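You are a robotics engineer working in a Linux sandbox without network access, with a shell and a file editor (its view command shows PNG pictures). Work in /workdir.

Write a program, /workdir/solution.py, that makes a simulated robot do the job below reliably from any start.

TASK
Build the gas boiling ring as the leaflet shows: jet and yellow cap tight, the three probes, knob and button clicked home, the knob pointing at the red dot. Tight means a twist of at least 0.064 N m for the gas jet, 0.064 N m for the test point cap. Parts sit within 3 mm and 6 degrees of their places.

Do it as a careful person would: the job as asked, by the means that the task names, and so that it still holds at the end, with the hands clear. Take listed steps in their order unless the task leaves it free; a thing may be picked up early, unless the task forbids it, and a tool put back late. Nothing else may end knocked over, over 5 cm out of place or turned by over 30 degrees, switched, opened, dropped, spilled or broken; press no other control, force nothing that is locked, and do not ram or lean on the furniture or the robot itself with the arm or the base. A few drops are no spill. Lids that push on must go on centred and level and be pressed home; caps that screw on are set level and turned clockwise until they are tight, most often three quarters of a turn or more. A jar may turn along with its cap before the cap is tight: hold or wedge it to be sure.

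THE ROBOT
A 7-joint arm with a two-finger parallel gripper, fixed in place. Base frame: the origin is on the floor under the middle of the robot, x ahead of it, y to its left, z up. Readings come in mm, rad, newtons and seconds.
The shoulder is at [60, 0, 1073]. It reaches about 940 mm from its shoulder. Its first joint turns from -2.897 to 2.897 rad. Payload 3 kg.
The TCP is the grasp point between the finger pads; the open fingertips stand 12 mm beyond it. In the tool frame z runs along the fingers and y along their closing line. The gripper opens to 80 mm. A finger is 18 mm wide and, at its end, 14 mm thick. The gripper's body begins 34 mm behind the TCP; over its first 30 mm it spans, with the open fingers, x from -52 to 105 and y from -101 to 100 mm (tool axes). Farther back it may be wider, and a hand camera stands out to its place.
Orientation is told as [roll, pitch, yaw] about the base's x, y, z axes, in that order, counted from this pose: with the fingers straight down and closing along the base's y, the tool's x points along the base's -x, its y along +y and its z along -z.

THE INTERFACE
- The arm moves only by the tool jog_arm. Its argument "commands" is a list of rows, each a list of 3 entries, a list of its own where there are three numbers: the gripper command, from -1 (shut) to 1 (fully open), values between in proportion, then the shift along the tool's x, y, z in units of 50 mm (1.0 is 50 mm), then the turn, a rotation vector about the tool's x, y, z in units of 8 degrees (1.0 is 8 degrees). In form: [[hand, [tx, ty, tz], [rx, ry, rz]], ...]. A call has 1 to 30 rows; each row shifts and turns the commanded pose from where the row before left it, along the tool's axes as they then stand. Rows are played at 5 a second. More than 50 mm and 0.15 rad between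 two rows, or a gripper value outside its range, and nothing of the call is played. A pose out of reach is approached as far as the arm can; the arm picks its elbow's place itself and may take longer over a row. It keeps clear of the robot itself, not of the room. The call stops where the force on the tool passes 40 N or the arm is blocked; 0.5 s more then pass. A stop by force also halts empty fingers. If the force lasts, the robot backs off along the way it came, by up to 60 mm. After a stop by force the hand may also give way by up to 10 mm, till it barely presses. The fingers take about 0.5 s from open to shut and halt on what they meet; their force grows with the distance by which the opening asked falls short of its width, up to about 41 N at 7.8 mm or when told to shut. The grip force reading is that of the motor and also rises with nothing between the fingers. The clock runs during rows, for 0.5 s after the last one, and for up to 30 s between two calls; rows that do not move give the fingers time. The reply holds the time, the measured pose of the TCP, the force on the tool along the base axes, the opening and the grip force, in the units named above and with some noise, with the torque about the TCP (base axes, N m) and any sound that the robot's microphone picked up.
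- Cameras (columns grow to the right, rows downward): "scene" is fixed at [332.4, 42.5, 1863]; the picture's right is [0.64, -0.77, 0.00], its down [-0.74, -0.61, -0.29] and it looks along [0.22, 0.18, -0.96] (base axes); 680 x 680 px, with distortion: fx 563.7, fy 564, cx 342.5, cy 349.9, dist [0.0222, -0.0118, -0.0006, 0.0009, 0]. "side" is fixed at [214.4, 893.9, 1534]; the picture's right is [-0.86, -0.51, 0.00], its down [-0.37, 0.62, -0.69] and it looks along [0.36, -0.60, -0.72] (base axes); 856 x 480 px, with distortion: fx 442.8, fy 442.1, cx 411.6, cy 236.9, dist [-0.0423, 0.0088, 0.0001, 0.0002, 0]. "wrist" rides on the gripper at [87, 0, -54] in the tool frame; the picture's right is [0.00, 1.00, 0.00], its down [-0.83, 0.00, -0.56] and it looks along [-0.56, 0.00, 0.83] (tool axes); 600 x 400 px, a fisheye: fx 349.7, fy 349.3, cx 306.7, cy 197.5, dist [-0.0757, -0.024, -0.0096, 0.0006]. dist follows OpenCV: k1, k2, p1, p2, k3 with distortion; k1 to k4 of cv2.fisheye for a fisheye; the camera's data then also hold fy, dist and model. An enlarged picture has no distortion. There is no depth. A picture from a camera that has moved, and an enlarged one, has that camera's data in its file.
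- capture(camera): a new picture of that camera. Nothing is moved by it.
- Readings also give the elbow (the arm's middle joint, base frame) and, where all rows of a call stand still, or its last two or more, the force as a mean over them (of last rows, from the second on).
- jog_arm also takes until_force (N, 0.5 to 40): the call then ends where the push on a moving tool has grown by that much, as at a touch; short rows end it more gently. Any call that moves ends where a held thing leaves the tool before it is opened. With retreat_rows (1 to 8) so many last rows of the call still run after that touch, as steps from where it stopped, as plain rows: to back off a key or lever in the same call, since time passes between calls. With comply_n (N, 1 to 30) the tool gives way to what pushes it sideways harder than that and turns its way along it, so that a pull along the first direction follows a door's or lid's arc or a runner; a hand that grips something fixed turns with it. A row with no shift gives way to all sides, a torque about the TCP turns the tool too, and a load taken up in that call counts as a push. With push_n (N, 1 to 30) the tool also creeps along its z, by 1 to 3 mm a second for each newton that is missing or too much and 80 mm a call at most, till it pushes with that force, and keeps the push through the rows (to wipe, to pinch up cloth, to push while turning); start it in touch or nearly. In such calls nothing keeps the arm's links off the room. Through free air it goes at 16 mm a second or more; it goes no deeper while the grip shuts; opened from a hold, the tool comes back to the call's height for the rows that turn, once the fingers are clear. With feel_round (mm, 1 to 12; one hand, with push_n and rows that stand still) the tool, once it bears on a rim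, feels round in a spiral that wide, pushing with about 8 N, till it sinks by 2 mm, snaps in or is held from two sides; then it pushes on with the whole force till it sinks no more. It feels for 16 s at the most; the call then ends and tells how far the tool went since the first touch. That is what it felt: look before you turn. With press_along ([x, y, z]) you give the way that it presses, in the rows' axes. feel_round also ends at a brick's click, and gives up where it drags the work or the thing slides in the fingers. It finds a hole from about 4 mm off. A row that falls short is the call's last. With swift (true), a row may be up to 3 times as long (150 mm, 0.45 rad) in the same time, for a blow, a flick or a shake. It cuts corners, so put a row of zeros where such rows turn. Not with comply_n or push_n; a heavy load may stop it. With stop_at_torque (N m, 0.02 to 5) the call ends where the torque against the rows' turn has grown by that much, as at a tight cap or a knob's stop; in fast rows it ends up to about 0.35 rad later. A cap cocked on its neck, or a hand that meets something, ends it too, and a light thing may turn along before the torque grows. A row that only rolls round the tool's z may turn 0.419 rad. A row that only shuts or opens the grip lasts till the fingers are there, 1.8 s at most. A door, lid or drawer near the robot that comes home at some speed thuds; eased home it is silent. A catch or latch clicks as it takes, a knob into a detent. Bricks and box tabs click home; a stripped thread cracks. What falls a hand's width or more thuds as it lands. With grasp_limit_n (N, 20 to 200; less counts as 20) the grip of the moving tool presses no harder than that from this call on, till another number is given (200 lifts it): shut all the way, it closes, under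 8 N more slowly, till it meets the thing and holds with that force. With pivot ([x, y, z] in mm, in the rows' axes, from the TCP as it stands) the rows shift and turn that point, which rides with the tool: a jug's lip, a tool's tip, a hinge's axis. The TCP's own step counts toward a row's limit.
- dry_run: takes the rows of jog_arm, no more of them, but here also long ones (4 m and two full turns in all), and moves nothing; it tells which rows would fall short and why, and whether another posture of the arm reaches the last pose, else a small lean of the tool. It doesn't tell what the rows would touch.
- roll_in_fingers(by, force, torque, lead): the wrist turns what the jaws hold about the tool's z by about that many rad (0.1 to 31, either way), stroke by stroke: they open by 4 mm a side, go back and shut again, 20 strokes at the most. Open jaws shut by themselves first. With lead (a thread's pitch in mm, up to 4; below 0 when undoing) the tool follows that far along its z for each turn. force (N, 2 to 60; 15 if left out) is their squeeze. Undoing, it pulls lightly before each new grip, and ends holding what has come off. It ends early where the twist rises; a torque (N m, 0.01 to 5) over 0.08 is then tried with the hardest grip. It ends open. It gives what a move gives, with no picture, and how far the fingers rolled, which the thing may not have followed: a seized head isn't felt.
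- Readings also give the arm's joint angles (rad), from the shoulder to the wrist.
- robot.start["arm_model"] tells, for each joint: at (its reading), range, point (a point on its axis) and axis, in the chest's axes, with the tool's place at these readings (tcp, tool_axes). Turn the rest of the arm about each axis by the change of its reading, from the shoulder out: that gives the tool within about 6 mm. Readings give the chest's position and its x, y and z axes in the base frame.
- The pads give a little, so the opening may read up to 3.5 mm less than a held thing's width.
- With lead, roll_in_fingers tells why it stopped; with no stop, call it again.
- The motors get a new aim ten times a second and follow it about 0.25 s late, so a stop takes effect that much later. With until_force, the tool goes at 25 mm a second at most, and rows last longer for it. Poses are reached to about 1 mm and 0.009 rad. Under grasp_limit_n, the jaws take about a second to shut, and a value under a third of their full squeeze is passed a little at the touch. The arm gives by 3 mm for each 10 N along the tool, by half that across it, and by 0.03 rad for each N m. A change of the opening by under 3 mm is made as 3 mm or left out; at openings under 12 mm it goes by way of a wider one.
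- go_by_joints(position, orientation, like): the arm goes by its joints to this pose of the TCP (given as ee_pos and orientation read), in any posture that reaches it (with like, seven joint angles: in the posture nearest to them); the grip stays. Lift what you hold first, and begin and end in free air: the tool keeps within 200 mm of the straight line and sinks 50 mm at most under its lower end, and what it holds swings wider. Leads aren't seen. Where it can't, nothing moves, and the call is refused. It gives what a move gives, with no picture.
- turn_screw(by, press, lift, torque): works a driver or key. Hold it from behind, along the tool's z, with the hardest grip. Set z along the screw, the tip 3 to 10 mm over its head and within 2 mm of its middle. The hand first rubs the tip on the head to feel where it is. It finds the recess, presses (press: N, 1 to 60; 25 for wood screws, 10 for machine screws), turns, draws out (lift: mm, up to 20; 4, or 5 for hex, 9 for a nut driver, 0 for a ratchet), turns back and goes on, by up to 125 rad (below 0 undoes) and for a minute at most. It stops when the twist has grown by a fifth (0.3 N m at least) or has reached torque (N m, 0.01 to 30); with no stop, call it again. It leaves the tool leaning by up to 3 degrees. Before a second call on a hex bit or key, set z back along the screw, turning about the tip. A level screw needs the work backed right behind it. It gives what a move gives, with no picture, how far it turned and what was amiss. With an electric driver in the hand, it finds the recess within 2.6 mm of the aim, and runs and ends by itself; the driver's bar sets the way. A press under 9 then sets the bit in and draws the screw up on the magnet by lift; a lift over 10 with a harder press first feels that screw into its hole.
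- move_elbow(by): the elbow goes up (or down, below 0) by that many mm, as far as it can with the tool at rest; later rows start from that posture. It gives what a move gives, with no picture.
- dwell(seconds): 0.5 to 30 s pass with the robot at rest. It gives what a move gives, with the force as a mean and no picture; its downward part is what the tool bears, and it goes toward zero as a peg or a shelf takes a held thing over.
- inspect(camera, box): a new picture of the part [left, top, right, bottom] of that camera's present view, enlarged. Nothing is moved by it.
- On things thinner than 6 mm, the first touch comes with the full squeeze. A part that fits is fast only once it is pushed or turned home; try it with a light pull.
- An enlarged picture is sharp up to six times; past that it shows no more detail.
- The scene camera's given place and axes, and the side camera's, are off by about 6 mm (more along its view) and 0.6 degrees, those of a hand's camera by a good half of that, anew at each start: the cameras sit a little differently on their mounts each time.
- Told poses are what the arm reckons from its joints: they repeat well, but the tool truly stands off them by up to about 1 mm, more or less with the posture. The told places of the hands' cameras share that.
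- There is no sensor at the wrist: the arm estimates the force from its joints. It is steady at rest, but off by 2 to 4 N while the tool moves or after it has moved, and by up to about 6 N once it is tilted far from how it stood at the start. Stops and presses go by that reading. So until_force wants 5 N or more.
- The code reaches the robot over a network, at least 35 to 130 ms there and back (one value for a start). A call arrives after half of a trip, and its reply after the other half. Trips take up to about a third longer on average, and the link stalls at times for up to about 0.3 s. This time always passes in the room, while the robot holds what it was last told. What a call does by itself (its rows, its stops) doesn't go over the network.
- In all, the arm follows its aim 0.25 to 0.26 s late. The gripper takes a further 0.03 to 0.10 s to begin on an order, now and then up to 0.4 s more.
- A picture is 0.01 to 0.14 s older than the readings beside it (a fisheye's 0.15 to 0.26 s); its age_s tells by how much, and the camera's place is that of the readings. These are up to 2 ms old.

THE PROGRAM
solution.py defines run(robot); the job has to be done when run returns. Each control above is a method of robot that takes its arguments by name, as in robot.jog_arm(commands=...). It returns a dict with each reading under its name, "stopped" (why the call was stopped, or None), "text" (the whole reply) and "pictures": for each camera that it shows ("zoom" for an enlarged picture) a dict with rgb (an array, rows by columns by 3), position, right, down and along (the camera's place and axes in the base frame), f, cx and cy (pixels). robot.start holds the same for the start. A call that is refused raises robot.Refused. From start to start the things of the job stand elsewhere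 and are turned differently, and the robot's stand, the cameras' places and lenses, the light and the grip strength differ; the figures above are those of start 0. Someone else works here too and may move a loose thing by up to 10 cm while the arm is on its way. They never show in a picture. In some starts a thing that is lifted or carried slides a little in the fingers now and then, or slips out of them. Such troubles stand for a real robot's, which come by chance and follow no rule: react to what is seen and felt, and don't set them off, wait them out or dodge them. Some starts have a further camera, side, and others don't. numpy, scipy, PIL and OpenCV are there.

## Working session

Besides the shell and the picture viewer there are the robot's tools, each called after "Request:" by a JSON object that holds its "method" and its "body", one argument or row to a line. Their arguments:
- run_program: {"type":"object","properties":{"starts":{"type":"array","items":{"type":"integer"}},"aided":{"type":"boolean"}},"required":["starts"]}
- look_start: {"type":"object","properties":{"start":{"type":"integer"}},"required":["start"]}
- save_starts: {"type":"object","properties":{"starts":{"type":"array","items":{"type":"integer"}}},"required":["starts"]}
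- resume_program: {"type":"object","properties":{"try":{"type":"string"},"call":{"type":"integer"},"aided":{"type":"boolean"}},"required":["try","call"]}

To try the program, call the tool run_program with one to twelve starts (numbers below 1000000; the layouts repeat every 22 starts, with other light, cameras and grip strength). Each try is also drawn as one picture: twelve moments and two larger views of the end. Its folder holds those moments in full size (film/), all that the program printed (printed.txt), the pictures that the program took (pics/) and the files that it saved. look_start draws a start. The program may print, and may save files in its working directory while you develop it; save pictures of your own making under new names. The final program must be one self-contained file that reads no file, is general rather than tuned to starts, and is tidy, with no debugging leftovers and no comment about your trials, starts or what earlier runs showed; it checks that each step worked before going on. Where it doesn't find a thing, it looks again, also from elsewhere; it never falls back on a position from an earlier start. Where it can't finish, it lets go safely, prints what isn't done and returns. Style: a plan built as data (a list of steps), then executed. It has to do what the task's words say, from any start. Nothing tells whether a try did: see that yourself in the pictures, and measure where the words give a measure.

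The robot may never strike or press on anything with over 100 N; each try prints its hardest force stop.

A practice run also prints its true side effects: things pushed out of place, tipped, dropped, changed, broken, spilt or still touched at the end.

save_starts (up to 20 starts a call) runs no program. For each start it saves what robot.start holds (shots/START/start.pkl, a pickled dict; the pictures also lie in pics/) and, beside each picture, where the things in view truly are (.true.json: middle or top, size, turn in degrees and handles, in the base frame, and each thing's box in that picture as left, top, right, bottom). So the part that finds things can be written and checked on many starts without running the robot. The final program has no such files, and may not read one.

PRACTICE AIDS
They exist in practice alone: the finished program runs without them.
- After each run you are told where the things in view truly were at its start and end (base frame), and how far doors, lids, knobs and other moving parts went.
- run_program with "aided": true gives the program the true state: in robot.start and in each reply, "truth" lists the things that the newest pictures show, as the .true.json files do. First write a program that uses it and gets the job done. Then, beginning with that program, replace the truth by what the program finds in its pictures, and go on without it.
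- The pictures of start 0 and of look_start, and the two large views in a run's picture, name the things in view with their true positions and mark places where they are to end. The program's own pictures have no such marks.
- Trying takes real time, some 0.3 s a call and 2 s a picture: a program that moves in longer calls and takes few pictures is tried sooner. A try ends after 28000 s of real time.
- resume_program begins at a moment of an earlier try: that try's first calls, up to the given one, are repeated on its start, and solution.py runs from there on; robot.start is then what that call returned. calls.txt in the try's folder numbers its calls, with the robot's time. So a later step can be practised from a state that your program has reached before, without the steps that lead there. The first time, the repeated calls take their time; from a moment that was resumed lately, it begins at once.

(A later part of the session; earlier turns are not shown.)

```bash
cd /workdir; cat src/c_shapes.py src/d_arm.py src/e_relief.py src/f_eyes.py
```

```text
# ---------------------------------------------------------------- the shapes of the hand and the things

def spot(x, y, z=0.0, turn=0.0):
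    return pose((x, y, z), (0, 0, turn))


def finger(at):
    pad = [(-8.8, -5.5), (8.8, -5.5), (8.8, 9.7), (5.4, 11.7), (-5.4, 11.7), (-8.8, 9.7)]
    flat = at @ spin(X, np.pi / 2)
    return [prism(pad, -9.4, 0, flat), prism(pad, -14.4, -9.4, flat),
            prism(oblong((-10.7, 10.7), (20.5, 25.6)), -27.5, -5.9, at, oblong((-9, 9), (8.2, 16))),
            block((-10.7, 10.7), (12, 26), (-36, -27.5), at)]


@functools.cache
def fingers(gap):
    return Mesh(*finger(spot(0, gap / 2)), *finger(spot(0, -gap / 2, 0, np.pi)))


PALM = Mesh(prism(oblong((-31, 31), (-104, 102)), -98, -34, top=oblong((-18, 18), (-101, 100))),
            block((-53, -29), (-18, 18), (-92, -42)),
            block((-15, 15), (-15, 15), (-30, 0), pose((87, 0, -54), -0.59 * Y)),
            prism(oblong((30, 55), (-6, 6)), -108, -68, top=oblong((80, 105), (-6, 6))),
            block((-40, 40), (-96, 100), (-148, -100)), peg(47, -200, -98, sides=12)).cloud(9.0)
PALM_FACE = Mesh(block((-53, 18), (-101, 100), (-36, -34)))
JOINT = 62 * np.array([[np.cos(a) * np.sin(b), np.sin(a) * np.sin(b), -np.cos(b)]
                       for a in circle(8) for b in (0.3, 0.9, 1.5)])

BENCH_HEIGHT, PLATE, MAT, CLOTH, CLOTH_CORE = 740.0, 70.7, 8.0, 90.0, 38.0
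PROBE_SEATS = {'left': (-44, 0), 'front': (0, -44), 'right': (44, 0)}
CORNERS = [spot(*112 * level(a)[:2], 0, a) for a in np.pi / 4 + circle(4)]
TEST_POINT, SPINDLE, STEM, RED_DOT = (-80, -137), (0, -137), (80, -137), (0, -101)

BASE = Mesh(
    block((-119, 119), (-167.1, 119), (-60, -1.8)),
    lathe([(54.9, 0), (60, 0), (60, 4), (57.6, 7.9), (54.9, 7.9)], 48),
    peg(15, 0, 12.1, 1.2), peg(3.85, 12.1, 20.8, 0.9, 16),
    *[lathe([(5, 0), (8.5, 0), (8.5, 12), (6.4, 12), (5, 10.6)], 24, spot(*at)) for at in PROBE_SEATS.values()],
    *[lathe([(10.5, 0), (16, 0), (16, 25.9), (12.3, 25.9), (10.5, 23.9)], 4, pose(at[:3, 3])) for at in CORNERS],
    peg(3.85, -1, 0.3, 0, 24, spot(*RED_DOT)),
    peg(12.05, 0, 8.45, 1.2, 32, spot(*SPINDLE)), peg(3.95, 8.45, 17.8, 0, 16, spot(*SPINDLE)),
    peg(9, 0, 4.8, 0, 6, spot(*TEST_POINT, 0, np.pi / 6)), peg(3.87, 4.8, 13.75, 0.9, 16, spot(*TEST_POINT)),
    peg(10.9, 0, 3.8, 0, 32, spot(*STEM)), peg(4, 3.8, 11.65, 0, 16, spot(*STEM)))
FITTINGS = np.vstack([BASE.cloud(3.0), [(*at, 12) for at in PROBE_SEATS.values()]])
PLATE_TOP = Mesh(block((-120, 120), (-168, 120), (-2, 0)), block((60, 90), (120, 140), (-40, -20)))
LEAFLET = Mesh(block((-211, 211), (0, 2), (0, 299), spin(X, -0.54)))
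PROBE_HOLDER = Mesh(peg(9, 0, 11.5, sides=12))
REST_HOLDER = Mesh(block((-12, 12), (-12, 12), (0, 22)))


# ---------------------------------------------------------------- the arm

DOWN = pose(turn=np.diag([-1.0, 1.0, -1.0]))
UPPER_ARM, FOREARM, WRIST_ASIDE, WRIST_ALONG = 326.6, 392.8, 88.0, 207.0
ROW_MM, ROW_RAD = 50.0, np.radians(8)
EASY_JOINTS = [-0.3, 0.0, 2.4, 0.0, 1.0, 0.0]


class Hitch(Exception):
    """Something did not go as planned; the step may be tried again."""


class Posture:
    """How the arm stands, elbow up, for each of a stack of tool poses."""

    def __init__(self, shoulder, tools):
        x, y, z, place = np.moveaxis(tools[:, :3], -1, 0)
        hub = place - WRIST_ALONG * z - shoulder
        hinge = np.cross(Z, unit(hub * [1, 1, 0]))
        for _ in range(12):
            aside = unit(np.cross(z, hinge))
            wrist = hub - WRIST_ASIDE * aside
            span, out = np.linalg.norm(wrist, axis=1), unit(wrist * [1, 1, 0])
            bend = np.arccos(np.clip((span ** 2 + FOREARM ** 2 - UPPER_ARM ** 2) / (2 * span * FOREARM), -1, 1))
            slope = (np.arcsin(wrist[:, 2] / span) - bend - 0.212)[:, None]
            fore, side = out * np.cos(slope) + Z * np.sin(slope), np.cross(Z, out)
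            square = np.cross(fore, z)
            hinge = unit(0.15 * hinge + square * np.where(dot(square, side) < 0, -1, 1)[:, None])
        self.azimuth = np.arctan2(out[:, 1], out[:, 0])
        self.roll = wrapped(np.arctan2(dot(y, aside), -dot(x, aside)) + 0.785) - 0.785
        nod = np.arctan2(dot(square, hinge), dot(fore, z))
        twist = np.arccos(np.clip(dot(side, hinge), -1, 1))
        loads = np.array([ramp(span, 660, 717), ramp(span, 330, 225), ramp(np.abs(self.roll + 0.785), 2.1, 2.72),
                          ramp(nod, 0.5, -0.5), ramp(nod, 2.4, 3.05), ramp(twist, 0.9, 1.7)])
        self.strain = np.where(loads.max(axis=0) < 1, np.sum(loads ** 2, axis=0), np.inf)
        joints = [wrist + across * hinge - back * fore for across in (-70, 0, 70) for back in (0, 110, 220)]
        self.joints = shoulder + np.stack(joints + [hub, (hub + wrist) / 2], axis=1)


class Arm:
    """The robot's controls, in terms of tool poses."""

    def __init__(self, robot):
        self.robot, self.reading, self.grip, self.heard, self.wound = robot, robot.start, 1.0, [], False
        self.shoulder = np.add(robot.start['chest position'], robot.start['arm_model']['point'][0])

    @property
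    def tool(self):
        turn = Rotation.from_euler('xyz', self.reading['orientation']).as_matrix()
        return pose(self.reading['ee_pos'], turn) @ DOWN

    @property
    def opening(self):
        return self.reading['grip_width']

    def posture(self, tools):
        return Posture(self.shoulder, np.reshape(tools, (-1, 4, 4)))

    def call(self, control, **arguments):
        try:
            reply = getattr(self.robot, control)(**arguments)
        except self.robot.Refused as refusal:
            self.reading = self.robot.dwell(seconds=0.5)
            raise Hitch(f'{control} was refused: {refusal}') from refusal
        if 'ee_pos' in reply:
            self.reading = reply
            self.wound |= 'out of reach' in reply['text']
        self.heard += [line for line in reply['text'].splitlines() if line.startswith('heard')]
        return reply

    def still(self, count):
        return [[self.grip, [0, 0, 0], [0, 0, 0]]] * count

    def rows(self, poses, step=40.0, turn=0.13):
        """The rows that lead from where the tool stands through the poses."""
        rows, last = [], self.tool
        for target in poses:
            change = inverse(last) @ target
            shift, rotation = change[:3, 3], rotvec(change)
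            count = int(max(np.linalg.norm(shift) / step, np.linalg.norm(rotation) / turn)) + 1
            for i in range(count):
                along = pose(turn=rotation * i / count)[:3, :3].T @ shift / count
                rows.append([self.grip, (along / ROW_MM).tolist(), (rotation / count / ROW_RAD).tolist()])
            last = target
        return rows

    def follow(self, poses, step=40.0, **options):
        """Moves through the poses; gives the reason if the move was stopped."""
        rows = self.rows(poses, step) + self.still(2)
        for first in range(0, len(rows), 30):
            stopped = self.call('jog_arm', commands=rows[first:first + 30], **options)['stopped']
            if stopped:
                return stopped
        return None

    def move(self, *poses, step=40.0):
        stopped = self.follow(poses, step)
        if stopped:
            raise Hitch(f'the arm was stopped: {stopped}')

    def set_jaws(self, opening, **options):
        self.grip = float(np.clip(opening / 40 - 1, -1, 1))
        self.call('jog_arm', commands=self.still(3), **options)

    def lift_elbow(self):
        """Brings the elbow back up where it has sunk to one side."""
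        if abs(self.reading['joint angles'][2]) > 0.8:
            self.wound |= abs(self.call('move_elbow', by=200)['joint angles'][2]) > 1.5

    def unwind(self):
        """Lifts the hand high, and takes an arm that has run into its joints' ends back to an easy posture."""
        self.follow([raised(self.tool, max((self.shoulder - self.tool[:3, 3])[2], 0))], 25)
        azimuth, self.wound = heading(self.tool[:3, 3] - self.shoulder), False
        self.call('go_by_joints', position=(self.shoulder + 420 * level(azimuth)).tolist(), orientation=[0, 0, azimuth],
                  like=[azimuth, *EASY_JOINTS])

    def between(self, start, end, step, turn):
        """Poses on the way from one to another: round the shoulder, and rolling the way that the last joint allows."""
        def swivel(angle):
            return pose(self.shoulder, angle * Z) @ pose(-self.shoulder)

        ends = self.posture([start, end])
        sweep, allowed = np.diff(ends.azimuth)[0], np.diff(ends.roll)[0]
        last = swivel(-sweep) @ end
        lean = rotvec(swing(start[:3, 2], last[:3, 2]))
        roll = allowed + wrapped(rotvec(inverse(pose(turn=lean) @ start) @ last)[2] - allowed)
        count = max(apart(start, end) * (1 + sweep ** 2 / 16) / step, (np.linalg.norm(lean) + abs(roll - sweep)) / turn)
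        poses = []
        for share in np.linspace(0, 1, int(count) + 2):
            T = pose(turn=lean * share) @ start @ spin(Z, roll * share)
            T[:3, 3] = start[:3, 3] + share * (last - start)[:3, 3]
            poses.append(swivel(sweep * share) @ T)
        return np.array(poses)


# ---------------------------------------------------------------- the bench as a height map

class Relief:
    """The height of whatever stands on the bench, on a grid round the robot."""

    CELL, COUNT, CORNER = 2.0, 1200, -1200.0

    def __init__(self, floor):
        self.floor, self.heights = floor, np.full((self.COUNT, self.COUNT), floor, np.float32)
        self.soft, self._swollen = np.zeros_like(self.heights, bool), {}

    def copy(self, firm=False):
        """The same heights, or those that are left where loose folds of cloth give way."""
        other = Relief(self.floor)
        other.heights = np.where(self.soft & firm, np.minimum(self.heights, self.floor + CLOTH_CORE), self.heights).astype(np.float32)
        return other

    def cells(self, points):
        index = np.clip(np.rint((points[..., :2] - self.CORNER) / self.CELL), 0, self.COUNT - 1).astype(int)
        return index[..., 0], index[..., 1]

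    def add(self, mesh, T):
        points = apply(T, mesh.cloud(1.3))
        np.maximum.at(self.heights, self.cells(points), points[:, 2].astype(np.float32))
        self._swollen = {}

    def swollen(self, margin):
        if margin not in self._swollen:
            size = 2 * round(margin / self.CELL) + 1
            shape = cv2.getStructuringElement(cv2.MORPH_ELLIPSE if size < 20 else cv2.MORPH_RECT, (size, size))
            self._swollen[margin] = cv2.dilate(self.heights, shape)
        return self._swollen[margin]

    def under(self, points, margin=2):
        """The greatest height within the margin of each point."""
        return self.swollen(margin)[self.cells(np.asarray(points))]

    def support(self, point):
        """The height of the flat on which a thing at that point would lie."""
        return float(np.median(self.heights[self.cells(point + 14 * np.array([level(a) for a in circle(9)]))]))

    def is_flat(self, point, radius):
        ring = np.array([level(a) * share for a in circle(16) for share in (0.5, 1)])
        return np.ptp(self.heights[self.cells(point + radius * ring)]) < 0.5

    def room(self, points, margin):
        """How far each set of points could sink before it meets something within the margin."""
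        return np.min(points[..., 2] - self.under(points, margin), axis=-1)

    def hand_room(self, tools, opening, margin, every=1):
        """The same for the hand at each of the tool poses, judged by every so many of its points."""
        return np.minimum(self.room(apply(tools, fingers(round(opening)).cloud(3.0)[::every]), margin),
                          self.room(apply(tools, PALM[::every]), margin + 2) - 1.5)

    def arm_room(self, posture, margin):
        """The same for the wrist and the forearm."""
        return self.room((posture.joints[:, :, None] + JOINT).reshape(len(posture.joints), -1, 3), margin + 10) - 8

    def screens(self, eyes, point):
        """Whether something stands between each eye and the point."""
        way = unit(eyes - point)[:, None] * np.arange(14, 200, 3)[:, None]
        return self.room(point + way, 2) < 0


# ---------------------------------------------------------------- the cameras

class Eyes:
    """Takes enlarged pictures with the hand's camera, and picks the places to take them from."""

    def __init__(self, arm):
        self.arm, self.lens = arm, arm.robot.start['pictures']['wrist']
        self.rig = inverse(arm.tool) @ View(self.lens).told
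        self.mount, self.cast = np.eye(4), (0, 0)

    def pixel(self, point):
        """Where a point lies in the camera's distorted picture, and the pixels to a mm there."""
        lens, seen = self.lens, apply(inverse(self.arm.tool @ self.rig), point)
        matrix = np.array([[lens['f'], 0, lens['cx']], [0, lens.get('fy', lens['f']), lens['cy']], [0, 0, 1]])
        project = cv2.fisheye.projectPoints if lens.get('model') == 'fisheye' else cv2.projectPoints
        pixel = project(seen.reshape(1, 1, 3), np.zeros(3), np.zeros(3), matrix, np.array(lens.get('dist', [0] * 4), float))[0]
        return pixel.ravel(), lens['f'] / np.linalg.norm(seen)

    def zoom(self, point, radius):
        """A picture of what lies within the radius of the point."""
        size = np.array(self.lens['rgb'].shape[1::-1])
        pixel, scale = self.pixel(point)
        half = min(max(radius * scale, 34), size.min() / 2)
        middle = np.clip(pixel, half, size - half)
        box = np.rint([*(middle - half), *(middle + half)]).astype(int).tolist()
        view = View(self.arm.call('inspect', camera='wrist', box=box)['pictures']['zoom'], self.mount, self.cast,
                    opening=self.arm.opening)
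        view.tool = view.told @ inverse(self.rig)
        return view

    def viewpoint(self, relief, point, distance, slant, unlike=()):
        """A free tool pose that aims the camera at the point, from another side than the given views."""
        stretch, yaws, pitches = np.array(list(itertools.product((0.8, 1, 1.3, 1.7), circle(12), (1.1, 0.8, 0.5, 0.25, 0, -0.3)))).T
        tools = np.array([spin(Z, yaw) @ spin(Y, pitch) @ DOWN for yaw, pitch in zip(yaws, pitches)])
        looks = (tools @ self.rig)[:, :3]
        eyes = point - (distance * stretch)[:, None] * looks[:, :, 2]
        tools[:, :3, 3] = eyes - looks[:, :, 3]
        posture, now = self.arm.posture(tools), self.arm.posture(self.arm.tool)
        cost = (2 * posture.strain + 3 * (np.arccos(-looks[:, 2, 2]) - slant) ** 2 + 2 * np.abs(stretch - 1)
                + 0.6 * pitches ** 2 + 0.1 * np.abs(posture.roll - now.roll) + 3 * relief.screens(eyes, point))
        cost[np.minimum(relief.hand_room(tools, self.arm.opening, 16, 5), relief.arm_room(posture, 16)) < 15] = np.inf
        for view in unlike:
            cost += 2 * ramp(looks[:, :, 2] @ unit(point - view.eye), 0.75, 1.0)
        if np.isinf(cost.min()):
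            raise Hitch('there is no place to look from')
        return tools[np.argmin(cost)]
```

```bash
cd /workdir; cat src/h_find.py src/k_scout.py
```

```text
# ---------------------------------------------------------------- finding things in pictures

BLOCK = 56
SEEN, RIVAL, SURE = 0.15, 0.3, 0.4


def hues(rgb):
    """How much redder than green the colours are, how much greener than blue, and how light."""
    rgb = rgb + 6.0
    return np.log(rgb[..., 0] / rgb[..., 1]), np.log(rgb[..., 1] / rgb[..., 2]), rgb.max(axis=-1)


def paint(view, name):
    """How surely each pixel shows that paint (0 to 1); the robot's own fingers show none."""
    if 'paints' not in view.kept:
        warm, sunny, light = hues(cv2.GaussianBlur(view.rgb.astype(np.float32), (0, 0), 1.0))
        warm, sunny = (hue - cast * ramp(light, 262, 245) for hue, cast in zip((warm, sunny), view.cast))
        tint = np.hypot(warm, sunny)
        green = ramp(warm, -0.09, -0.16) * ramp(sunny, -0.12, -0.04)
        wood = ramp(warm + sunny, 0.12, 0.22) * ramp(warm, 0.0, 0.05) * ramp(tint, 0.6, 0.45) * ramp(light, 40, 60)
        golden = ramp(warm - 0.55 * sunny, 0.12, 0.0)
        glare = ramp(light, 215, 240) * ramp(sunny - 2.5 * warm, 0.0, 0.12)
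        paints = dict(
            green=green, bench=np.maximum(green, wood), clear=np.ones_like(green),
            red=ramp(warm, 0.35, 0.5) * ramp(sunny - 0.3 * warm, 0.15, 0.03),
            yellow=ramp(sunny, 0.65, 0.9) * golden * ramp(light, 35, 55),
            brass=np.maximum(ramp(sunny, 0.33, 0.48) * ramp(sunny, 1.15, 0.9) * golden, glare),
            copper=ramp(warm, 0.2, 0.35) * ramp(sunny, 0.15, 0.3) * ramp(warm - 0.5 * sunny, 0.02, 0.12),
            orange=ramp(warm, 0.4, 0.5) * ramp(sunny, 0.25, 0.35) * ramp(light, 50, 70),
            blue=ramp(warm + sunny, -0.25, -0.45) * ramp(sunny, -0.05, -0.15),
            black=np.maximum(ramp(tint, 0.17, 0.09) * ramp(light, 190, 110), ramp(light, 55, 35)),
            white=ramp(tint, 0.2, 0.11) * ramp(light, 70, 120),
            steel=ramp(tint, 0.22, 0.1) * ramp(light, 45, 75))
        clear = np.prod([~view.cover(*screen) for screen in hand_screens(view)], axis=0)
        view.kept['paints'] = {key: (mask * clear).astype(np.float32) for key, mask in paints.items()}
    return view.kept['paints'][name]


def paint_at(view, name, points):
    """The same at those of the points that lie in the picture."""
    pixels = view.project(points)
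    columns, rows = np.rint(pixels[view.inside(pixels)]).astype(int).T
    return paint(view, name)[rows, columns]


def hand_screens(view):
    return [] if view.tool is None else [(fingers(round(view.opening + 0.5)), view.tool), (PALM_FACE, view.tool)]


def fit(mesh, T, views, spread, reaches, screens=(), count=220, frame=None, colour=None):
    """The pose near T that suits the pictures, and how well each of them bears it out (0 to 1).

    The spread tells how far T may be off along the frame's axes (mm) and about them (rad)."""
    frame = pose(apply(T, mesh.middle)) if frame is None else frame
    rest = inverse(frame) @ T

    def placed(values):
        return frame @ pose(values[:3], values[3:]) @ rest

    def seen(values):
        return [apply(inverse(trace.view.camera) @ placed(values), trace.points) for trace in traces]

    values = np.zeros(6)
    for reach in reaches:
        traces = [Trace(view, mesh, placed(values), reach, count, [*screens, *hand_screens(view)], colour) for view in views]
        values = adjust(traces, seen, values, spread, reach)
    return placed(values), np.array([trace.support(points, reaches[-1] / 2) for trace, points in zip(traces, seen(values))])


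def halo(view, mesh, T):
    """Points just outside the solids, as the camera sees them."""
    middle = apply(T, mesh.middle)
    hull = cv2.convexHull(view.project(apply(T, mesh.corners)).astype(np.float32))[:, 0]
    hull = np.vstack([hull, hull[:1]])
    ends = np.r_[0, np.cumsum(np.linalg.norm(np.diff(hull, axis=0), axis=1))]
    pixels = np.array([np.interp(np.linspace(0, ends[-1], 24, False), ends, values) for values in hull.T]).T
    pixels += unit(pixels - hull.mean(axis=0)) * (1 + 0.8 * view.scale(middle))
    return view.eye + view.rays(pixels) * np.linalg.norm(middle - view.eye)


def search(view, shape, poses, radius, step, colour='clear', share=0.5):
    """Slides the shape in each pose over the level; gives (score, pose) at the best place of each, the highest first."""
    marks = np.linspace(-radius, radius, 2 * round(radius / step) + 1)
    shifts = np.stack(np.meshgrid(marks, marks, 0), axis=-1).reshape(-1, 3)
    grain = view.grain(step * view.scale(apply(poses[0], shape(poses[0]).middle)) * 0.6, colour)
    to_camera, found = inverse(view.camera), []
    slides = (shifts @ to_camera[:3, :3].T).astype(np.float32)[:, None]

    def swept(picture, points):
        pixels = view.flatten(points.astype(np.float32) + slides).astype(np.float32)
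        return cv2.remap(picture, pixels, None, cv2.INTER_LINEAR)

    for T in poses:
        mesh = shape(T)
        spacing = mesh.size / (14 if mesh.size < 150 else 22)
        points, tangents = mesh.along(*mesh.outline(apply(inverse(T), view.eye), spacing)[:2])
        seen = apply(to_camera @ T, points)
        way = unit(view.flatten(apply(to_camera @ T, points + 0.1 * tangents)) - view.flatten(seen)) @ [1, 1j]
        edges = (swept(grain, seen).view(np.complex64)[..., 0] @ -np.conj(way ** 2)).real / (len(points) + 8)
        painted = swept(paint(view, colour), apply(to_camera @ T, mesh.core(30))).mean(axis=1)
        scores = (edges + 0.08) * ramp(painted, 0, 1.4 * share)
        if colour in VIVID:
            scores *= painted * (1 - swept(paint(view, colour), apply(to_camera, halo(view, mesh, T))).mean(axis=1)) ** 2
        found.append((scores.max(), shifted(T, shifts[np.argmax(scores)])))
    return sorted(found, key=lambda pair: -pair[0])


def paint_share(view, mesh, T, name, screens=()):
    """How much of what the picture shows of the solids has that paint."""
    points = apply(T, mesh.core(300))
    for screen, S in [*screens, *hand_screens(view)]:
        points = points[~screen.hides(apply(inverse(S), view.eye), apply(inverse(S), points))]
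    values = paint_at(view, name, points)
    return float(values.sum() / (len(values) + 10))


def resting(kind, turn, place, ground):
    """The part so turned, with its middle over the place, as low as it can lie there."""
    drop = np.min(apply(turn, kind.mesh.corners - kind.mesh.middle)[:, 2])
    height = ground.support(place)
    if 0.2 < abs(turn[2, 2]) < 0.99 and height < ground.floor + 2 * MAT and not ground.is_flat(place, kind.mesh.size / 2 + 6):
        height = ground.floor
    return pose((*place[:2], height - drop)) @ turn @ pose(-kind.mesh.middle)


def sweep(view, kind, ground, blocks, turns):
    """The part's likeliest pose in each pictured block of the bench that has its paint: (score, pose)."""
    found = []
    for place in blocks:
        pixel, scale = view.project(place + kind.mesh.middle[2] * Z), view.scale(place)
        if not view.inside(pixel) or scale < 0.5 * view.f / (view.eye - place)[2]:
            continue
        half, colour = (BLOCK + kind.mesh.size) * scale / 2, kind.colour(place[2])
        window = tuple(slice(max(int(at - half), 0), int(at + half)) for at in pixel[::-1])
        if (paint(view, 'bench' if place[2] < ground.floor + 30 else 'clear')[window].mean() > 0.2
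                and paint(view, colour)[window].sum() > 0.015 * (kind.mesh.size * scale) ** 2 * kind.share):
            poses = [resting(kind, turn, place, ground) for turn in turns]
            step = np.clip(kind.mesh.size / 20, 1.5, 3)
            found.append(search(view, kind.shown, poses, BLOCK / 2, step, colour, kind.share)[0])
    return found


def likeness(kind, mesh, T, views, supports, screens=()):
    """How surely each picture shows that part at that pose."""
    colour = kind.colour(T[2, 3])
    shares = np.array([paint_share(view, mesh, T, colour, screens) for view in views])
    spills = np.array([paint_at(view, colour, halo(view, mesh, T)).sum() / 24 for view in views])
    return supports * ramp(shares, 0.03, kind.share) * (1 - spills * (colour in VIVID))


def stands_out(view, mesh, T, screens):
    """How much of the solids' outline is an edge that is black within, and lighter or the bench without."""
    trace = Trace(view, mesh, T, 1, 160, [*screens, *hand_screens(view)])
    if trace.rim.sum() < 4:
        return 0.0
    edge = ramp(trace.match(apply(inverse(view.camera) @ T, trace.points), max(0.5, 1 / trace.scale))[1], 0.05, 0.25)
    covered, light = view.cover(mesh, T, 0), view.smooth(1.0).max(axis=-1)
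    sides = [tuple(np.clip(np.rint(trace.pixels + way * (1 + 1.3 * trace.scale) * trace.normals), 0, view.size - 1).astype(int).T[::-1])
             for way in (1, -1)]
    shares = []
    for within, without in (sides, sides[::-1]):
        contrast = np.maximum(ramp(light[without] / light[within], 1.07, 1.22), paint(view, 'bench')[without])
        shares += list((edge * contrast * paint(view, 'black')[within])[trace.rim & covered[within] & ~covered[without]])
    return sum(shares) / (len(shares) + 1)


def pointed(T, views):
    """The knob's pose, or that half a turn on: the one whose pointer lies on the white line."""
    line = np.linspace((0, 6, 28.2), (0, 15, 28.2), 8)
    return max((T, T @ spin(Z, np.pi)), key=lambda T: sum(view.sample(view.project(apply(T, line))).sum() for view in views))


def recognise(kind, views, place, radius, ground, fallen, known=(), screens=(), tries=4):
    """The part's likeliest pose near the place, and how surely each picture shows it; the last one leads.

    A known part that is poorly borne out is also tried tilted, and higher or lower."""
    view, colour = views[-1], kind.colour(ground.support(place))
    fine = max(1.5 / view.scale(place), 0.6)
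    step = max(radius / 14, fine)
    flat = bool(kind.holder or ground.is_flat(place, 0.5 * kind.mesh.size + 6))

    def fitted(T, lean, reach):
        mesh, spread = kind.shown(T), [5, 5, 1.5 if len(views) == 1 else 4, lean, lean, 0.2]
        T, supports = fit(mesh, T, views, spread, np.geomspace(reach, fine * len(views[-2:]), 3), screens, 160, colour=colour)
        if len(views) > 1:
            frame = pose(apply(T, mesh.middle), view.camera[:3, :3])
            T, supports[-1:] = fit(mesh, T, [view], [1, 1, 0.1, 0.01, 0.01, 0.01], (1.5, fine), screens, 160, frame, colour)
        scores = likeness(kind, mesh, T, views, supports, screens)
        if colour == 'black':
            scores *= [ramp(stands_out(each, mesh, T, screens), 0.25, 0.62) for each in views]
        return scores.mean() + scores[-1] + 0.06 * (T[2, 2] > 0.85), T, scores

    def searched(flat):
        for way in fallen:
            poses = [resting(kind, turn, place, ground) for turn in kind.lies(way, flat)]
            for _, T in search(view, kind.shown, poses, radius, step, colour, kind.share)[:tries]:
                yield fitted(T, 0.015 if flat else 0.12, max(1.5 * step, 2))

    def better(best, others, margin):
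        other = max(others, key=lambda entry: entry[0], default=best)
        return other if other[0] > best[0] + margin else best

    best = max([*(fitted(T, 0.1, 3) for T in known), *searched(flat)], key=lambda entry: entry[0])
    if known and best[2].mean() < SURE:
        best = better(best, searched(False) if flat else (), 0.1)
        sight = view.eye - apply(best[1], kind.mesh.middle)
        rises = (-MAT, MAT, 2 * MAT) if len(views) > 1 or kind.mesh.size > 45 else ()
        best = better(best, [fitted(shifted(best[1], rise * sight / sight[2]), 0.1, 3) for rise in rises], 0.12)
    _, T, scores = better(best, [fitted(best[1], 0.1, 2)], 0.02)
    return pointed(T, views) if kind is KNOB else kind.squared(T), scores


# ---------------------------------------------------------------- looking

SURVEYS = ([(-450, -110, 0.35), (-260, -10, 0.35), (260, -40, 0.35), (450, -50, 0.35), (500, 90, 0)],
           [(-330, -190, 0.35), (-400, 80, 0.35), (380, 100, 0.2), (330, -180, 0.35), (0, -200, 0.35)],
           [(-560, -60, 0.35), (-230, 120, 0.2), (0, 0, 0.2), (230, 120, 0.2), (560, -100, 0.35)])


class Scout:
    """Looks with the hand's camera, and keeps what is known of the bench up to date."""

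    def __init__(self, hand, kinds):
        self.hand, self.bench, self.eyes, self.kinds = hand, hand.bench, Eyes(hand.arm), kinds
        self.surveys = itertools.cycle(SURVEYS)

    def look(self, point, distance, radius, slant=0.45, unlike=()):
        self.hand.approach(self.eyes.viewpoint(self.bench.relief(), point, distance, slant, unlike))
        return self.eyes.zoom(point, radius)

    def find_site(self):
        """Finds the base and the leaflet behind it, and how the camera sits."""
        bench, arm = self.bench, self.hand.arm
        for azimuth in (0, 0.45, -0.45, 0.9, -0.9, 1.35, -1.35, 0.2, -0.2, 0.7, -0.7):
            guess = arm.shoulder * [1, 1, 0] + 600 * level(azimuth) + (BENCH_HEIGHT + PLATE) * Z
            base, score = find_base(self.look(guess, 560, 300, 0.3), guess)
            if score > 0.27:
                break
        else:
            raise Hitch('the base is not to be seen')
        bench.base = base
        over = self.look(bench.place(0, 60) + PLATE * Z, 560, 300, 0.3)
        bench.base = find_base(over, base[:3, 3])[0]
        self.eyes.cast = over.cast = colour_cast(bench.base, [over])
        over.kept.clear()
        front = pose(bench.place(0, 143), heading(bench.place(1, 0) - bench.place(0, 0)) * Z)
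        leaflet, score = find_leaflet(over, front)
        bench.leaflet = [leaflet] if score > 0.25 else [front @ spot(x, 10) for x in (-150, 150)]
        bench.furnish(Relief(BENCH_HEIGHT + 100))
        if not self.hand.held:
            arm.set_jaws(30)
        views = []
        for slant in (0.6, 0.6, 0.3):
            views.append(self.look(apply(bench.base, (0, -30, 0)), 240, 150, slant, views))
        bench.base, self.eyes.mount, score = calibrate(bench.base, views)
        if score < 0.2:
            raise Hitch('the base is not clearly seen')
        self.plate, self.eyes.cast = bench.base[2, 3], colour_cast(bench.base, [over, *views])

    def missing(self):
        """The kinds of the parts whose places are not known."""
        wanted = list(self.kinds)
        for part in self.bench.loose + self.bench.built() + [self.hand.held]:
            if part and part.kind in wanted:
                wanted.remove(part.kind)
        return wanted

    def collect(self, views, fallen):
        """Notes the missing parts that the pictures show; a doubtful or contested one gets a closer look."""
        bench, wanted = self.bench, self.missing()
        parts = find_parts(views, bench.ground, bench.blocks(90 if fallen else 30), wanted, bench.loose + bench.built(), fallen)
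        parts = [part for part in parts if bench.admits(part)]
        bench.loose += parts
        contested = {kind for kind in wanted if sum(part.kind is kind for part in parts) > wanted.count(kind)}
        for part in parts:
            if (part.score < SURE or part.kind in contested) and not self.examine(part):
                part.score = 0
        for part in sorted(parts, key=lambda part: -part.score):
            if not part.score or part.kind not in wanted:
                bench.loose.remove(part)
                continue
            wanted.remove(part.kind)
            bench.note_holder(part)

    def survey(self, fallen):
        """Looks the bench over, from other places each time."""
        bench = self.bench
        views = [self.look(bench.place(right, away), 420, 250, slant) for right, away, slant in next(self.surveys)]
        if bench.ground.floor > self.plate:
            bench.furnish(map_ground(views, self.plate - PLATE))
        self.collect(views, fallen)

    def stock(self):
        """Finds the loose parts; looks again for those that do not stand as they should."""
        self.hand.arm.set_jaws(80)
        for fallen in (False, True):
            if self.missing():
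                self.survey(fallen)

    def refine(self, part, views, radius):
        """Sets the part's pose from the pictures, if the last one shows it; tells whether it does."""
        kind = part.kind
        T, scores = recognise(kind, views, part.middle, radius, self.bench.ground, (False, True), [part.pose],
                              self.bench.screens(part.middle, part))
        seen = self.bench.admits(Part(kind, T, scores[-1]))
        if seen:
            part.pose, part.score = T, scores[-1]
        return seen

    def examine(self, part, views=()):
        """A close picture of the part from another side than the given ones, or None where it is not near its noted place."""
        size = part.kind.mesh.size
        view = self.look(part.middle, 190 + 0.5 * size, 45 + 0.55 * size, unlike=views)
        return view if self.refine(part, [*views, view], 20) else None

    def locate(self, kind, choose):
        """The loose part of that kind that the function chooses, with a fresh picture of it."""
        bench = self.bench
        for _ in range(2 * len(SURVEYS) + 1):
            parts = [part for part in bench.loose if part.kind is kind]
            if not parts:
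                self.survey(True)
                continue
            part = choose(parts)
            view = self.examine(part)
            if view:
                return part, view
            view = self.look(part.middle, 330, 190, 0.35)
            bench.loose.remove(part)
            self.collect([view], True)
        raise Hitch(f'the {kind.name} is not to be seen')

    def follow_base(self, view):
        """Sets the base's pose anew from a close picture."""
        bench = self.bench
        start = raised(bench.base, self.plate - bench.base[2, 3])
        screens = bench.screens(bench.base[:3, 3]) + ([(self.hand.held.kind.mesh, self.hand.carried)] if self.hand.held else [])
        T, support = fit(BASE, start, [view], [3, 3, 0.4, 1e-3, 1e-3, 0.01], (4, 2.5, 1.5, 1, 0.7), screens, 600)
        if support[0] < 0.12:
            self.find_site()
            raise Hitch('the base has moved')
        bench.base = T

    def gauge(self, doubt=0.1):
        """Measures how the part sits in the fingers; gives the picture.

        It is taken to have sunk or swung only where the picture bears that out better by more than the doubt."""
        held = self.hand.held
        kind, wide = held.kind, held.kind is SPILL_RING
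        view = self.eyes.zoom(self.hand.arm.tool[:3, 3] + 0.3 * (self.hand.carried - self.hand.arm.tool)[:3, 3], 100)
        frame = pose(view.tool[:3, 3], (heading(view.tool[:3, 1]) - np.pi / 2) * Z)
        before = inverse(frame) @ view.tool @ held.pose

        def best_of(sinks, swings, turns, spread):
            for sink, angle, turn, twist in itertools.product(sinks, swings, turns, kind.twists):
                start = frame @ pose(-sink * Z, angle * Y) @ spin(Z, turn) @ before @ twist
                T, support = fit(kind.mesh, start, [view], spread, (3, 1.8, 1, 0.6), frame=frame, colour=kind.colour(start[2, 3]))
                yield likeness(kind, kind.mesh, T, [view], support)[0] - 0.005 * abs(sink) - 0.1 * abs(angle), T

        score, T = max(best_of([0], [0], [0], [0.8, 0.7, 1.2, 0.02, 0.003, 0.1]), key=lambda pair: pair[0])
        for sinks, swings in (((0, 3, -2), (0, 0.15, -0.15)), ((0, 4, 8, 12), np.arange(-1.35, 1.4, 0.3))):
            turns, spread = (0, -0.07, 0.07, -0.14, 0.14)[:5 if wide else 1], [0.25, 0.7, 2.5, 0.08 if wide else 0.02, 0.1, 0.1]
            other = max(best_of(sinks, swings, turns, spread), key=lambda pair: pair[0])
            if other[0] > score + (0 if wide else doubt * ramp(score, 0, 2 * SEEN)):
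                score, T = other
            if score > 2 * SEEN:
                break
        if score < 0.7 * SEEN:
            raise Hitch(f'the {kind.name} is not seen in the fingers')
        T = inverse(view.tool) @ T
        held.pose = T if kind.order == 1 else T @ spin(Z, -rotvec(inverse(held.pose) @ T)[2])
        return view

    def seat_of(self, step, views):
        """Where the step's part is found near its seat, in the base's frame, and how surely."""
        bench, kind = self.bench, step.kind
        seat = bench.base @ step.seat
        screens = [(other.kind.mesh, bench.base @ at) for other, at in bench.fitted.items() if other is not step]
        screens.append((BASE, bench.base))

        def best_of(starts, spread, reaches):
            for start in starts:
                T, supports = fit(kind.mesh, start, views, spread, reaches, screens, colour=kind.colour(seat[2, 3]))
                yield likeness(kind, kind.mesh, T, views, supports, screens).mean(), T

        starts = [raised(seat @ turn, height) for height in (0, 3.5, step.mouth) for turn in kind.twists]
        score, T = max(best_of(starts, [0.7, 0.7, 3, 0.05, 0.05, 0.2], (2.5, 1.5, 1, 0.6)), key=lambda pair: pair[0])
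        if score < SURE and step.fix == 'lay':
            starts = [shifted(seat, far * level(way) + 4 * Z) for far in (5, 11) for way in circle(6)]
            other = max(best_of(starts, [4, 4, 3, 0.08, 0.08, 0.2], (5, 3, 1.5, 1, 0.6)), key=lambda pair: pair[0])
            if other[0] > score + 0.06:
                score, T = other
        return inverse(bench.base) @ T, score

    def verify(self, step, view):
        """Whether the step's part sits in its place, and its pose; a doubt is settled from another side."""
        kind, views = step.kind, [view]
        while True:
            at, score = self.seat_of(step, views)
            miss = inverse(step.seat) @ at
            turn = np.linalg.norm(rotvec(miss)) if kind.order == 1 else angle_between(miss[:3, 2], Z)
            seated = np.linalg.norm(miss[:2, 3]) < 2.2 and -4 < miss[2, 3] < 2 and turn < 0.08
            if len(views) > 1 or seated and score > 0.25:
                return seated and score > SEEN, at
            views.append(self.look(apply(self.bench.base @ step.seat, kind.mesh.middle), 190, 60 + 0.4 * kind.mesh.size, 0.7, views))
```

```bash
cd /workdir; cat dev/trace.py dev/t24.py dev/t21.py dev/t9.py dev/sum.sh; ls runs/035_start10; wc runs/035_start10/trace.txt
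```

```text
# development wrapper: logs to trace.txt, saves views
import pickle, time, traceback, os
np.set_printoptions(precision=1, suppress=True, linewidth=200)
_log = open('trace.txt', 'w'); _t0 = time.time(); _S = dict(n=0, truth={}, views=[], fitter=None)
def LOG(*a):
    print(f"[{_S['n']}]", *a, file=_log, flush=True)
def _wrap(cls, name, after):
    inner = getattr(cls, name)
    def outer(self, *a, **k):
        r = inner(self, *a, **k); after(self, r, *a, **k); return r
    setattr(cls, name, outer)
def _call(self, r, control, **k):
    _S['n'] += 1
    for t in r.get('truth', []):
        old = [v for key, v in _S['truth'].items() if key[0] == t['name']]
        if old:
            o = min(old, key=lambda v: np.linalg.norm(np.subtract(v['centre'], t['centre'])))
            d = np.subtract(t['centre'], o['centre']); f = _S['fitter']
            if np.linalg.norm(d) > 1.5 and not (t['name'] == 'pan rest' and 50 < np.linalg.norm(d)) and not (f and f.hand.held and f.hand.held.kind.name == t['name']):
                LOG('   MOVED', t['name'], d, 'tilt', o['tilt'], t['tilt'])
        _S['truth'] = {key: v for key, v in _S['truth'].items() if key[0] != t['name'] or t['name'] == 'pan rest'}
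        _S['truth'][(t['name'], round(t['centre'][0] / 25), round(t['centre'][1] / 25))] = t
    odd = [l.replace('the force on the tool changed by as much as was asked', 'touch').split('; the commanded')[0] for l in r['text'].split('\n') if l.startswith(('heard', 'stopped', 'rolled', 'note')) or 'short' in l]
    if control not in ('jog_arm', 'inspect') or odd or 'push_n' in k:
        LOG('   ', control, {a: b for a, b in k.items() if a in ('push_n', 'until_force', 'feel_round')}, r.get('ee_pos'), 'F', r.get('force'), 'w', r.get('grip_width'), odd)
_wrap(Arm, 'call', _call)
def _err(kind, T):
    ts = [t for t in _S['truth'].values() if t['name'] == kind.name]
    m = apply(T, kind.mesh.middle); tilt = np.degrees(angle_between(T[:3, 2], Z))
    if not ts: return f'at {m} tilt {tilt:.0f}'
    t = min(ts, key=lambda t: np.linalg.norm(m - t['centre']))
    return f"at {m} tilt {tilt:.0f} err {m - t['centre']} truetilt {t['tilt']}"
def _keep(tag, view, solids):
    d = {k: v for k, v in view.__dict__.items() if k not in ('kept', 'rgb')}
    _S['views'].append((view.number, tag, d, solids))
def _zoom(self, view, *a, **k): view.number = _S['n']; _S['view'] = view
_wrap(Eyes, 'zoom', _zoom)
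_find_base = find_base
def find_base(view, guess):
    T, s = _find_base(view, guess); LOG('find_base', T[:3, 3], f'{s:.2f}'); _keep('base', view, [('base', T)]); return T, s
_calibrate = calibrate
def calibrate(base, views):
    T, M, s = _calibrate(base, views); LOG('calibrate', T[:3, 3], M[:3, 3], rotvec(M) * 1000, f'{s:.2f}')
    for v in views: _keep('cal', v, [('base', T)])
    return T, M, s
_find_parts = find_parts
def find_parts(views, *a):
    t = time.time(); P = _find_parts(views, *a)
    LOG(f'find_parts {time.time() - t:.0f}s wanted {len(a[2])} found {len(P)}')
    for p in P: LOG('     ', p.kind.name, f'{p.score:.2f}', _err(p.kind, p.pose))
    for v in views: _keep('tile', v, [(p.kind.name, p.pose) for p in P])
    return P
def _refine(self, r, part, views, radius):
    LOG('  refine', part.kind.name, r, f'{part.score:.2f}', _err(part.kind, part.pose)); _keep('refine', views[-1], [(part.kind.name, part.pose)])
_wrap(Scout, 'refine', _refine)
def _plan(self, r, part, *a, **k):
    if len(a) < 3: return
    if r.tool is None: return LOG('  plan none')
    at = inverse(part.pose) @ r.tool
    LOG('  plan', f'cost {r.cost:.1f} at {at[:3, 3]} hold lean {np.degrees(angle_between(-at[:3, 2], Z)):.0f} tool x {r.tool[:3, 0]} z {r.tool[:3, 2]}')
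_wrap(Hand, 'plan_halt', lambda self, r, *a: LOG('  HALT', r[0][:3, 3], r[0][:3, 2]))
_wrap(Hand, 'plan_grip', _plan)
_wrap(Hand, 'lower', lambda self, r, *a, **k: LOG(f'  lower {r:.1f}', (self.arm.tool - a[0])[:2, 3], 'F', self.arm.reading['force']))
_wrap(Hand, 'grasp', lambda self, r, part, w: LOG(f'  grasp {self.arm.opening:.1f}/{w.width} skew {w.skew:.1f}', self.held.pose[:3, 3]))
_fit = fit
def fit(mesh, T, views, *a, **k):
    r = _fit(mesh, T, views, *a, **k)
    if mesh is BASE: _S['base'] = (views[-1], r[1][0], (r[0] - T)[:3, 3])
    return r
_likeness = likeness
def likeness(*a):
    r = _likeness(*a); _S.setdefault('like', []).append(r.mean()); return r
_gauge = Scout.gauge
def gauge(self, *a, **k):
    before = self.hand.held.pose.copy(); _S['like'] = []
    try: return _gauge(self, *a, **k)
    finally:
        after = self.hand.held.pose
        LOG('  gauge', (after - before)[:3, 3], np.degrees(rotvec(after @ inverse(before))), f"{_S['like'][0]:.2f} {max(_S['like']):.2f} n{len(_S['like'])}", _err(self.hand.held.kind, self.hand.carried))
        _keep('gauge', _S['view'], [(self.hand.held.kind.name, self.hand.carried), ('base', self.bench.base)])
Scout.gauge = gauge
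_wrap(Scout, 'follow_base', lambda self, r, view: LOG(f"     base {_S['base'][1]:.2f}", _S['base'][2]))
def _seat(self, r, step, views):
    m = inverse(step.seat) @ r[0]
    LOG('  seat', step.name, m[:3, 3], np.degrees(rotvec(m)), f"{r[1]:.2f}"); _keep('seat', views[-1], [(step.kind.name, self.bench.base @ r[0]), ('base', self.bench.base)])
_wrap(Scout, 'seat_of', _seat)
_wrap(Fitter, 'offer', lambda self, r, step: LOG('  offered', (inverse(self.seated(step).pose) @ self.hand.carried)[:3, 3]))
_wrap(Fitter, 'review', lambda self, r: LOG('  REVIEWED', [s.name for s in self.left()][:3]))
_wrap(Fitter, 'neighbour', lambda self, r, part: LOG('  NEIGHBOUR of', part.kind.name, 'is', r.kind.name, r.middle))
_wrap(Fitter, 'best_stand', lambda self, r, *a: r and LOG('  STAND', r.seat[:3, 3], r.seat[:2, 0]))
_wrap(Fitter, 'recover', lambda self, r: LOG('  RECOVERED', bool(self.hand.held)))
def _performed(self, r, step):
    LOG('STEP', step.name, r, f"clock {self.arm.reading['clock']:.0f} real {time.time() - _t0:.0f}")
_wrap(Fitter, 'perform', _performed)
_wrap(Fitter, '__init__', lambda self, r, *a: _S.update(fitter=self))
TROUBLES = Hitch
_init = Hitch.__init__
Hitch.__init__ = lambda self, *a: (LOG('HITCH', *a), _init(self, *a))[1]
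_run = run
def run(robot):
    try: _run(robot)
    except Exception: LOG(traceback.format_exc()); print(traceback.format_exc()[-600:])
    pickle.dump(_S['views'], open('views.pkl', 'wb'))
def _prepared(self, r):
    b = self.bench
    pickle.dump(dict(base=b.base, leaflet=b.leaflet, floor=b.ground.floor, heights=b.ground.heights.astype(np.float16), loose=[(p.kind.name, p.pose) for p in b.loose]), open('bench.pkl', 'wb'))
_wrap(Fitter, 'prepare', _prepared)
from t20 import *
F=sim(int(sys.argv[1])); b=F.bench; h=F.hand
b.loose=[p for p in b.loose if p.kind not in (JET,)]
for x,y in [(136,16),(171,-44),(196,-52),(136,-100)]:
  out=[]
  for yaw in circle(12)[:6]:
    part=Part(THERMOCOUPLE,resting(THERMOCOUPLE,spin(Z,yaw)@b.base@pose(-apply(inverse(b.base),(0,0,0))*0)@pose(turn=np.eye(3))*1 if 0 else spin(Z,yaw+heading(b.base[:3,0]))@ON_SIDE,apply(b.base,(x,y,0)),b.ground),1)
    R=b.relief(part)
    if R.room(apply(part.pose,part.kind.mesh.cloud(3.)),0)<-1.1: out.append('-'); continue
    others=[p for p in b.loose]
    out.append(f'{int(h.can_take(part))}{int(h.can_take(part,*others))}')
  print(x,y,out)
from t9 import *
def load(run):
    n=int(run.split('start')[1]); d=pickle.load(open(run+'/bench.pkl','rb'))
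    class R: start=pickle.load(open(f'shots/{n%22}/start.pkl','rb'))
    F=Fitter(R,PLAN); b=F.bench; b.base,b.leaflet=d['base'],d['leaflet']; b.ground=Relief(d['floor']); b.ground.heights=d['heights'].astype(np.float32)
    b.loose=[Part(KK[k],T,1) for k,T in d['loose']]; b.holders=[(p.kind.holder,p.pose) for p in b.loose if p.kind.holder]
    return F
if __name__=='__main__':
    F=load('runs/028_start0'); b=F.bench; h=F.hand
    print([ (inverse(b.base)@L)[:3,3] for L in b.leaflet],[np.degrees(rotvec(inverse(b.base)@L)) for L in b.leaflet])
    for s in PLAN[:10]: b.fitted[s]=s.seat
    b.loose=[p for p in b.loose if p.kind is PAN_REST]
    R=b.relief(); G=F.goals(PLAN[10])
    for hold in PAN_REST.holds:
        if abs(hold.at[2,3]-73)<0.1:
            t=G@hold.at; P=h.arm.posture(t)
            print(t[0,:3,0],t[0,:3,2],'strain',P.strain,'roll',P.roll,'arm',R.arm_room(P,2),'hand',R.hand_room(t,23,2))
# offline planning over all layouts, from the truth files
from lib import *
KK={k.name:k for k in list(globals().values()) if isinstance(k,Kind)}
def make(n,rng):
    class R: start=pickle.load(open(f'shots/{n}/start.pkl','rb'))
    F=Fitter(R,PLAN); b=F.bench
    T=json.load(open(sorted(glob.glob(f'shots/{n}/pics/*scene*.true.json'))[0])); T=T if isinstance(T,list) else T['things']
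    for f in glob.glob(f'shots/{n}/pics/*.true.json'):
        U=json.load(open(f)); U=U if isinstance(U,list) else U['things']
        T+=[u for u in U if not any(t['name']==u['name'] and np.linalg.norm(np.subtract(t['centre'],u['centre']))<9 for t in T)]
    t=[t for t in T if t['name']=='gas boiling ring'][0]
    b.base=spot(*t['centre'][:2],810.6,np.radians(t['yaw']))@spot(0,15)
    v=View(R.start['pictures']['scene'])
    front = pose(b.place(0, 143), heading(b.place(1, 0) - b.place(0, 0)) * Z)
    L,s=find_leaflet(v,front); b.leaflet=[L] if s>0.25 else [front@spot(0,70)]
    b.furnish(map_ground([v],740))
    for t in T:
        k=KK.get(t['name'])
        if not k: continue
        R_=spin(Z,np.radians(t['yaw']))
        if t['tilt']>60: R_=R_@ON_SIDE
        P=resting(k,R_,np.array(t['centre']),b.ground)
        if k.holder: P[2,3]=748; b.holders.append((k.holder,P))
        b.loose.append(Part(k,P,1))
    return F
if __name__=='__main__':
  for n in map(int,sys.argv[1:]):
    rng=np.random.default_rng(n); F=make(n,rng); b,h=F.bench,F.hand; out=[]; t0=time.time()
    for step in PLAN:
        parts=[p for p in b.loose if p.kind is step.kind]
        if parts:
            part=F.choose(step,parts); s=''
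            for _ in range(3):
                g=h.plan_grip(part,F.goals(step))
                if np.isfinite(g.cost): s+=f'{g.cost:.1f}'; break
                try: H=h.plan_halt(part,F.goals(step))
                except Hitch: s+='NONE'; break
                g=h.plan_grip(part,H,anyhow=True); h.held=Part(part.kind,inverse(g.tool)@part.pose); h.width=g.width-1.2; b.loose.remove(part)
                part.pose=h.plan_placing(H); b.loose.append(part); h.held=None; s+=f"{'up' if part.pose[2,2]>.9 else 'lie'}({g.cost:.1f})>"
            b.loose.remove(part)
        else: s='-'
        out.append(s); b.fitted[step]=step.seat
    print(n,' '.join(out),f'{time.time()-t0:.0f}s',flush=True)
#!/bin/bash
# short digest of the traces of a run number
for d in runs/$1_start*; do echo "== $d $(grep -c 'STEP.*True' $d/trace.txt) steps, $(grep STEP $d/trace.txt | tail -1 | cut -d' ' -f2-)"; grep -E "HITCH|HALT|Error|False|feel_round|thud|crack|find_parts|MOVED" $d/trace.txt | grep -vE "MOVED.*\[ ?-?[0-4]\. +-?[0-4]\. +-?[0-4]\.\]|RECOVERED" | cut -c1-${3:-130} | head -${2:-25}; done
bench.pkl
calls.txt
film
film.png
pics
printed.txt
solution.py
trace.txt
views.pkl
  225  2884 15783 runs/035_start10/trace.txt
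```

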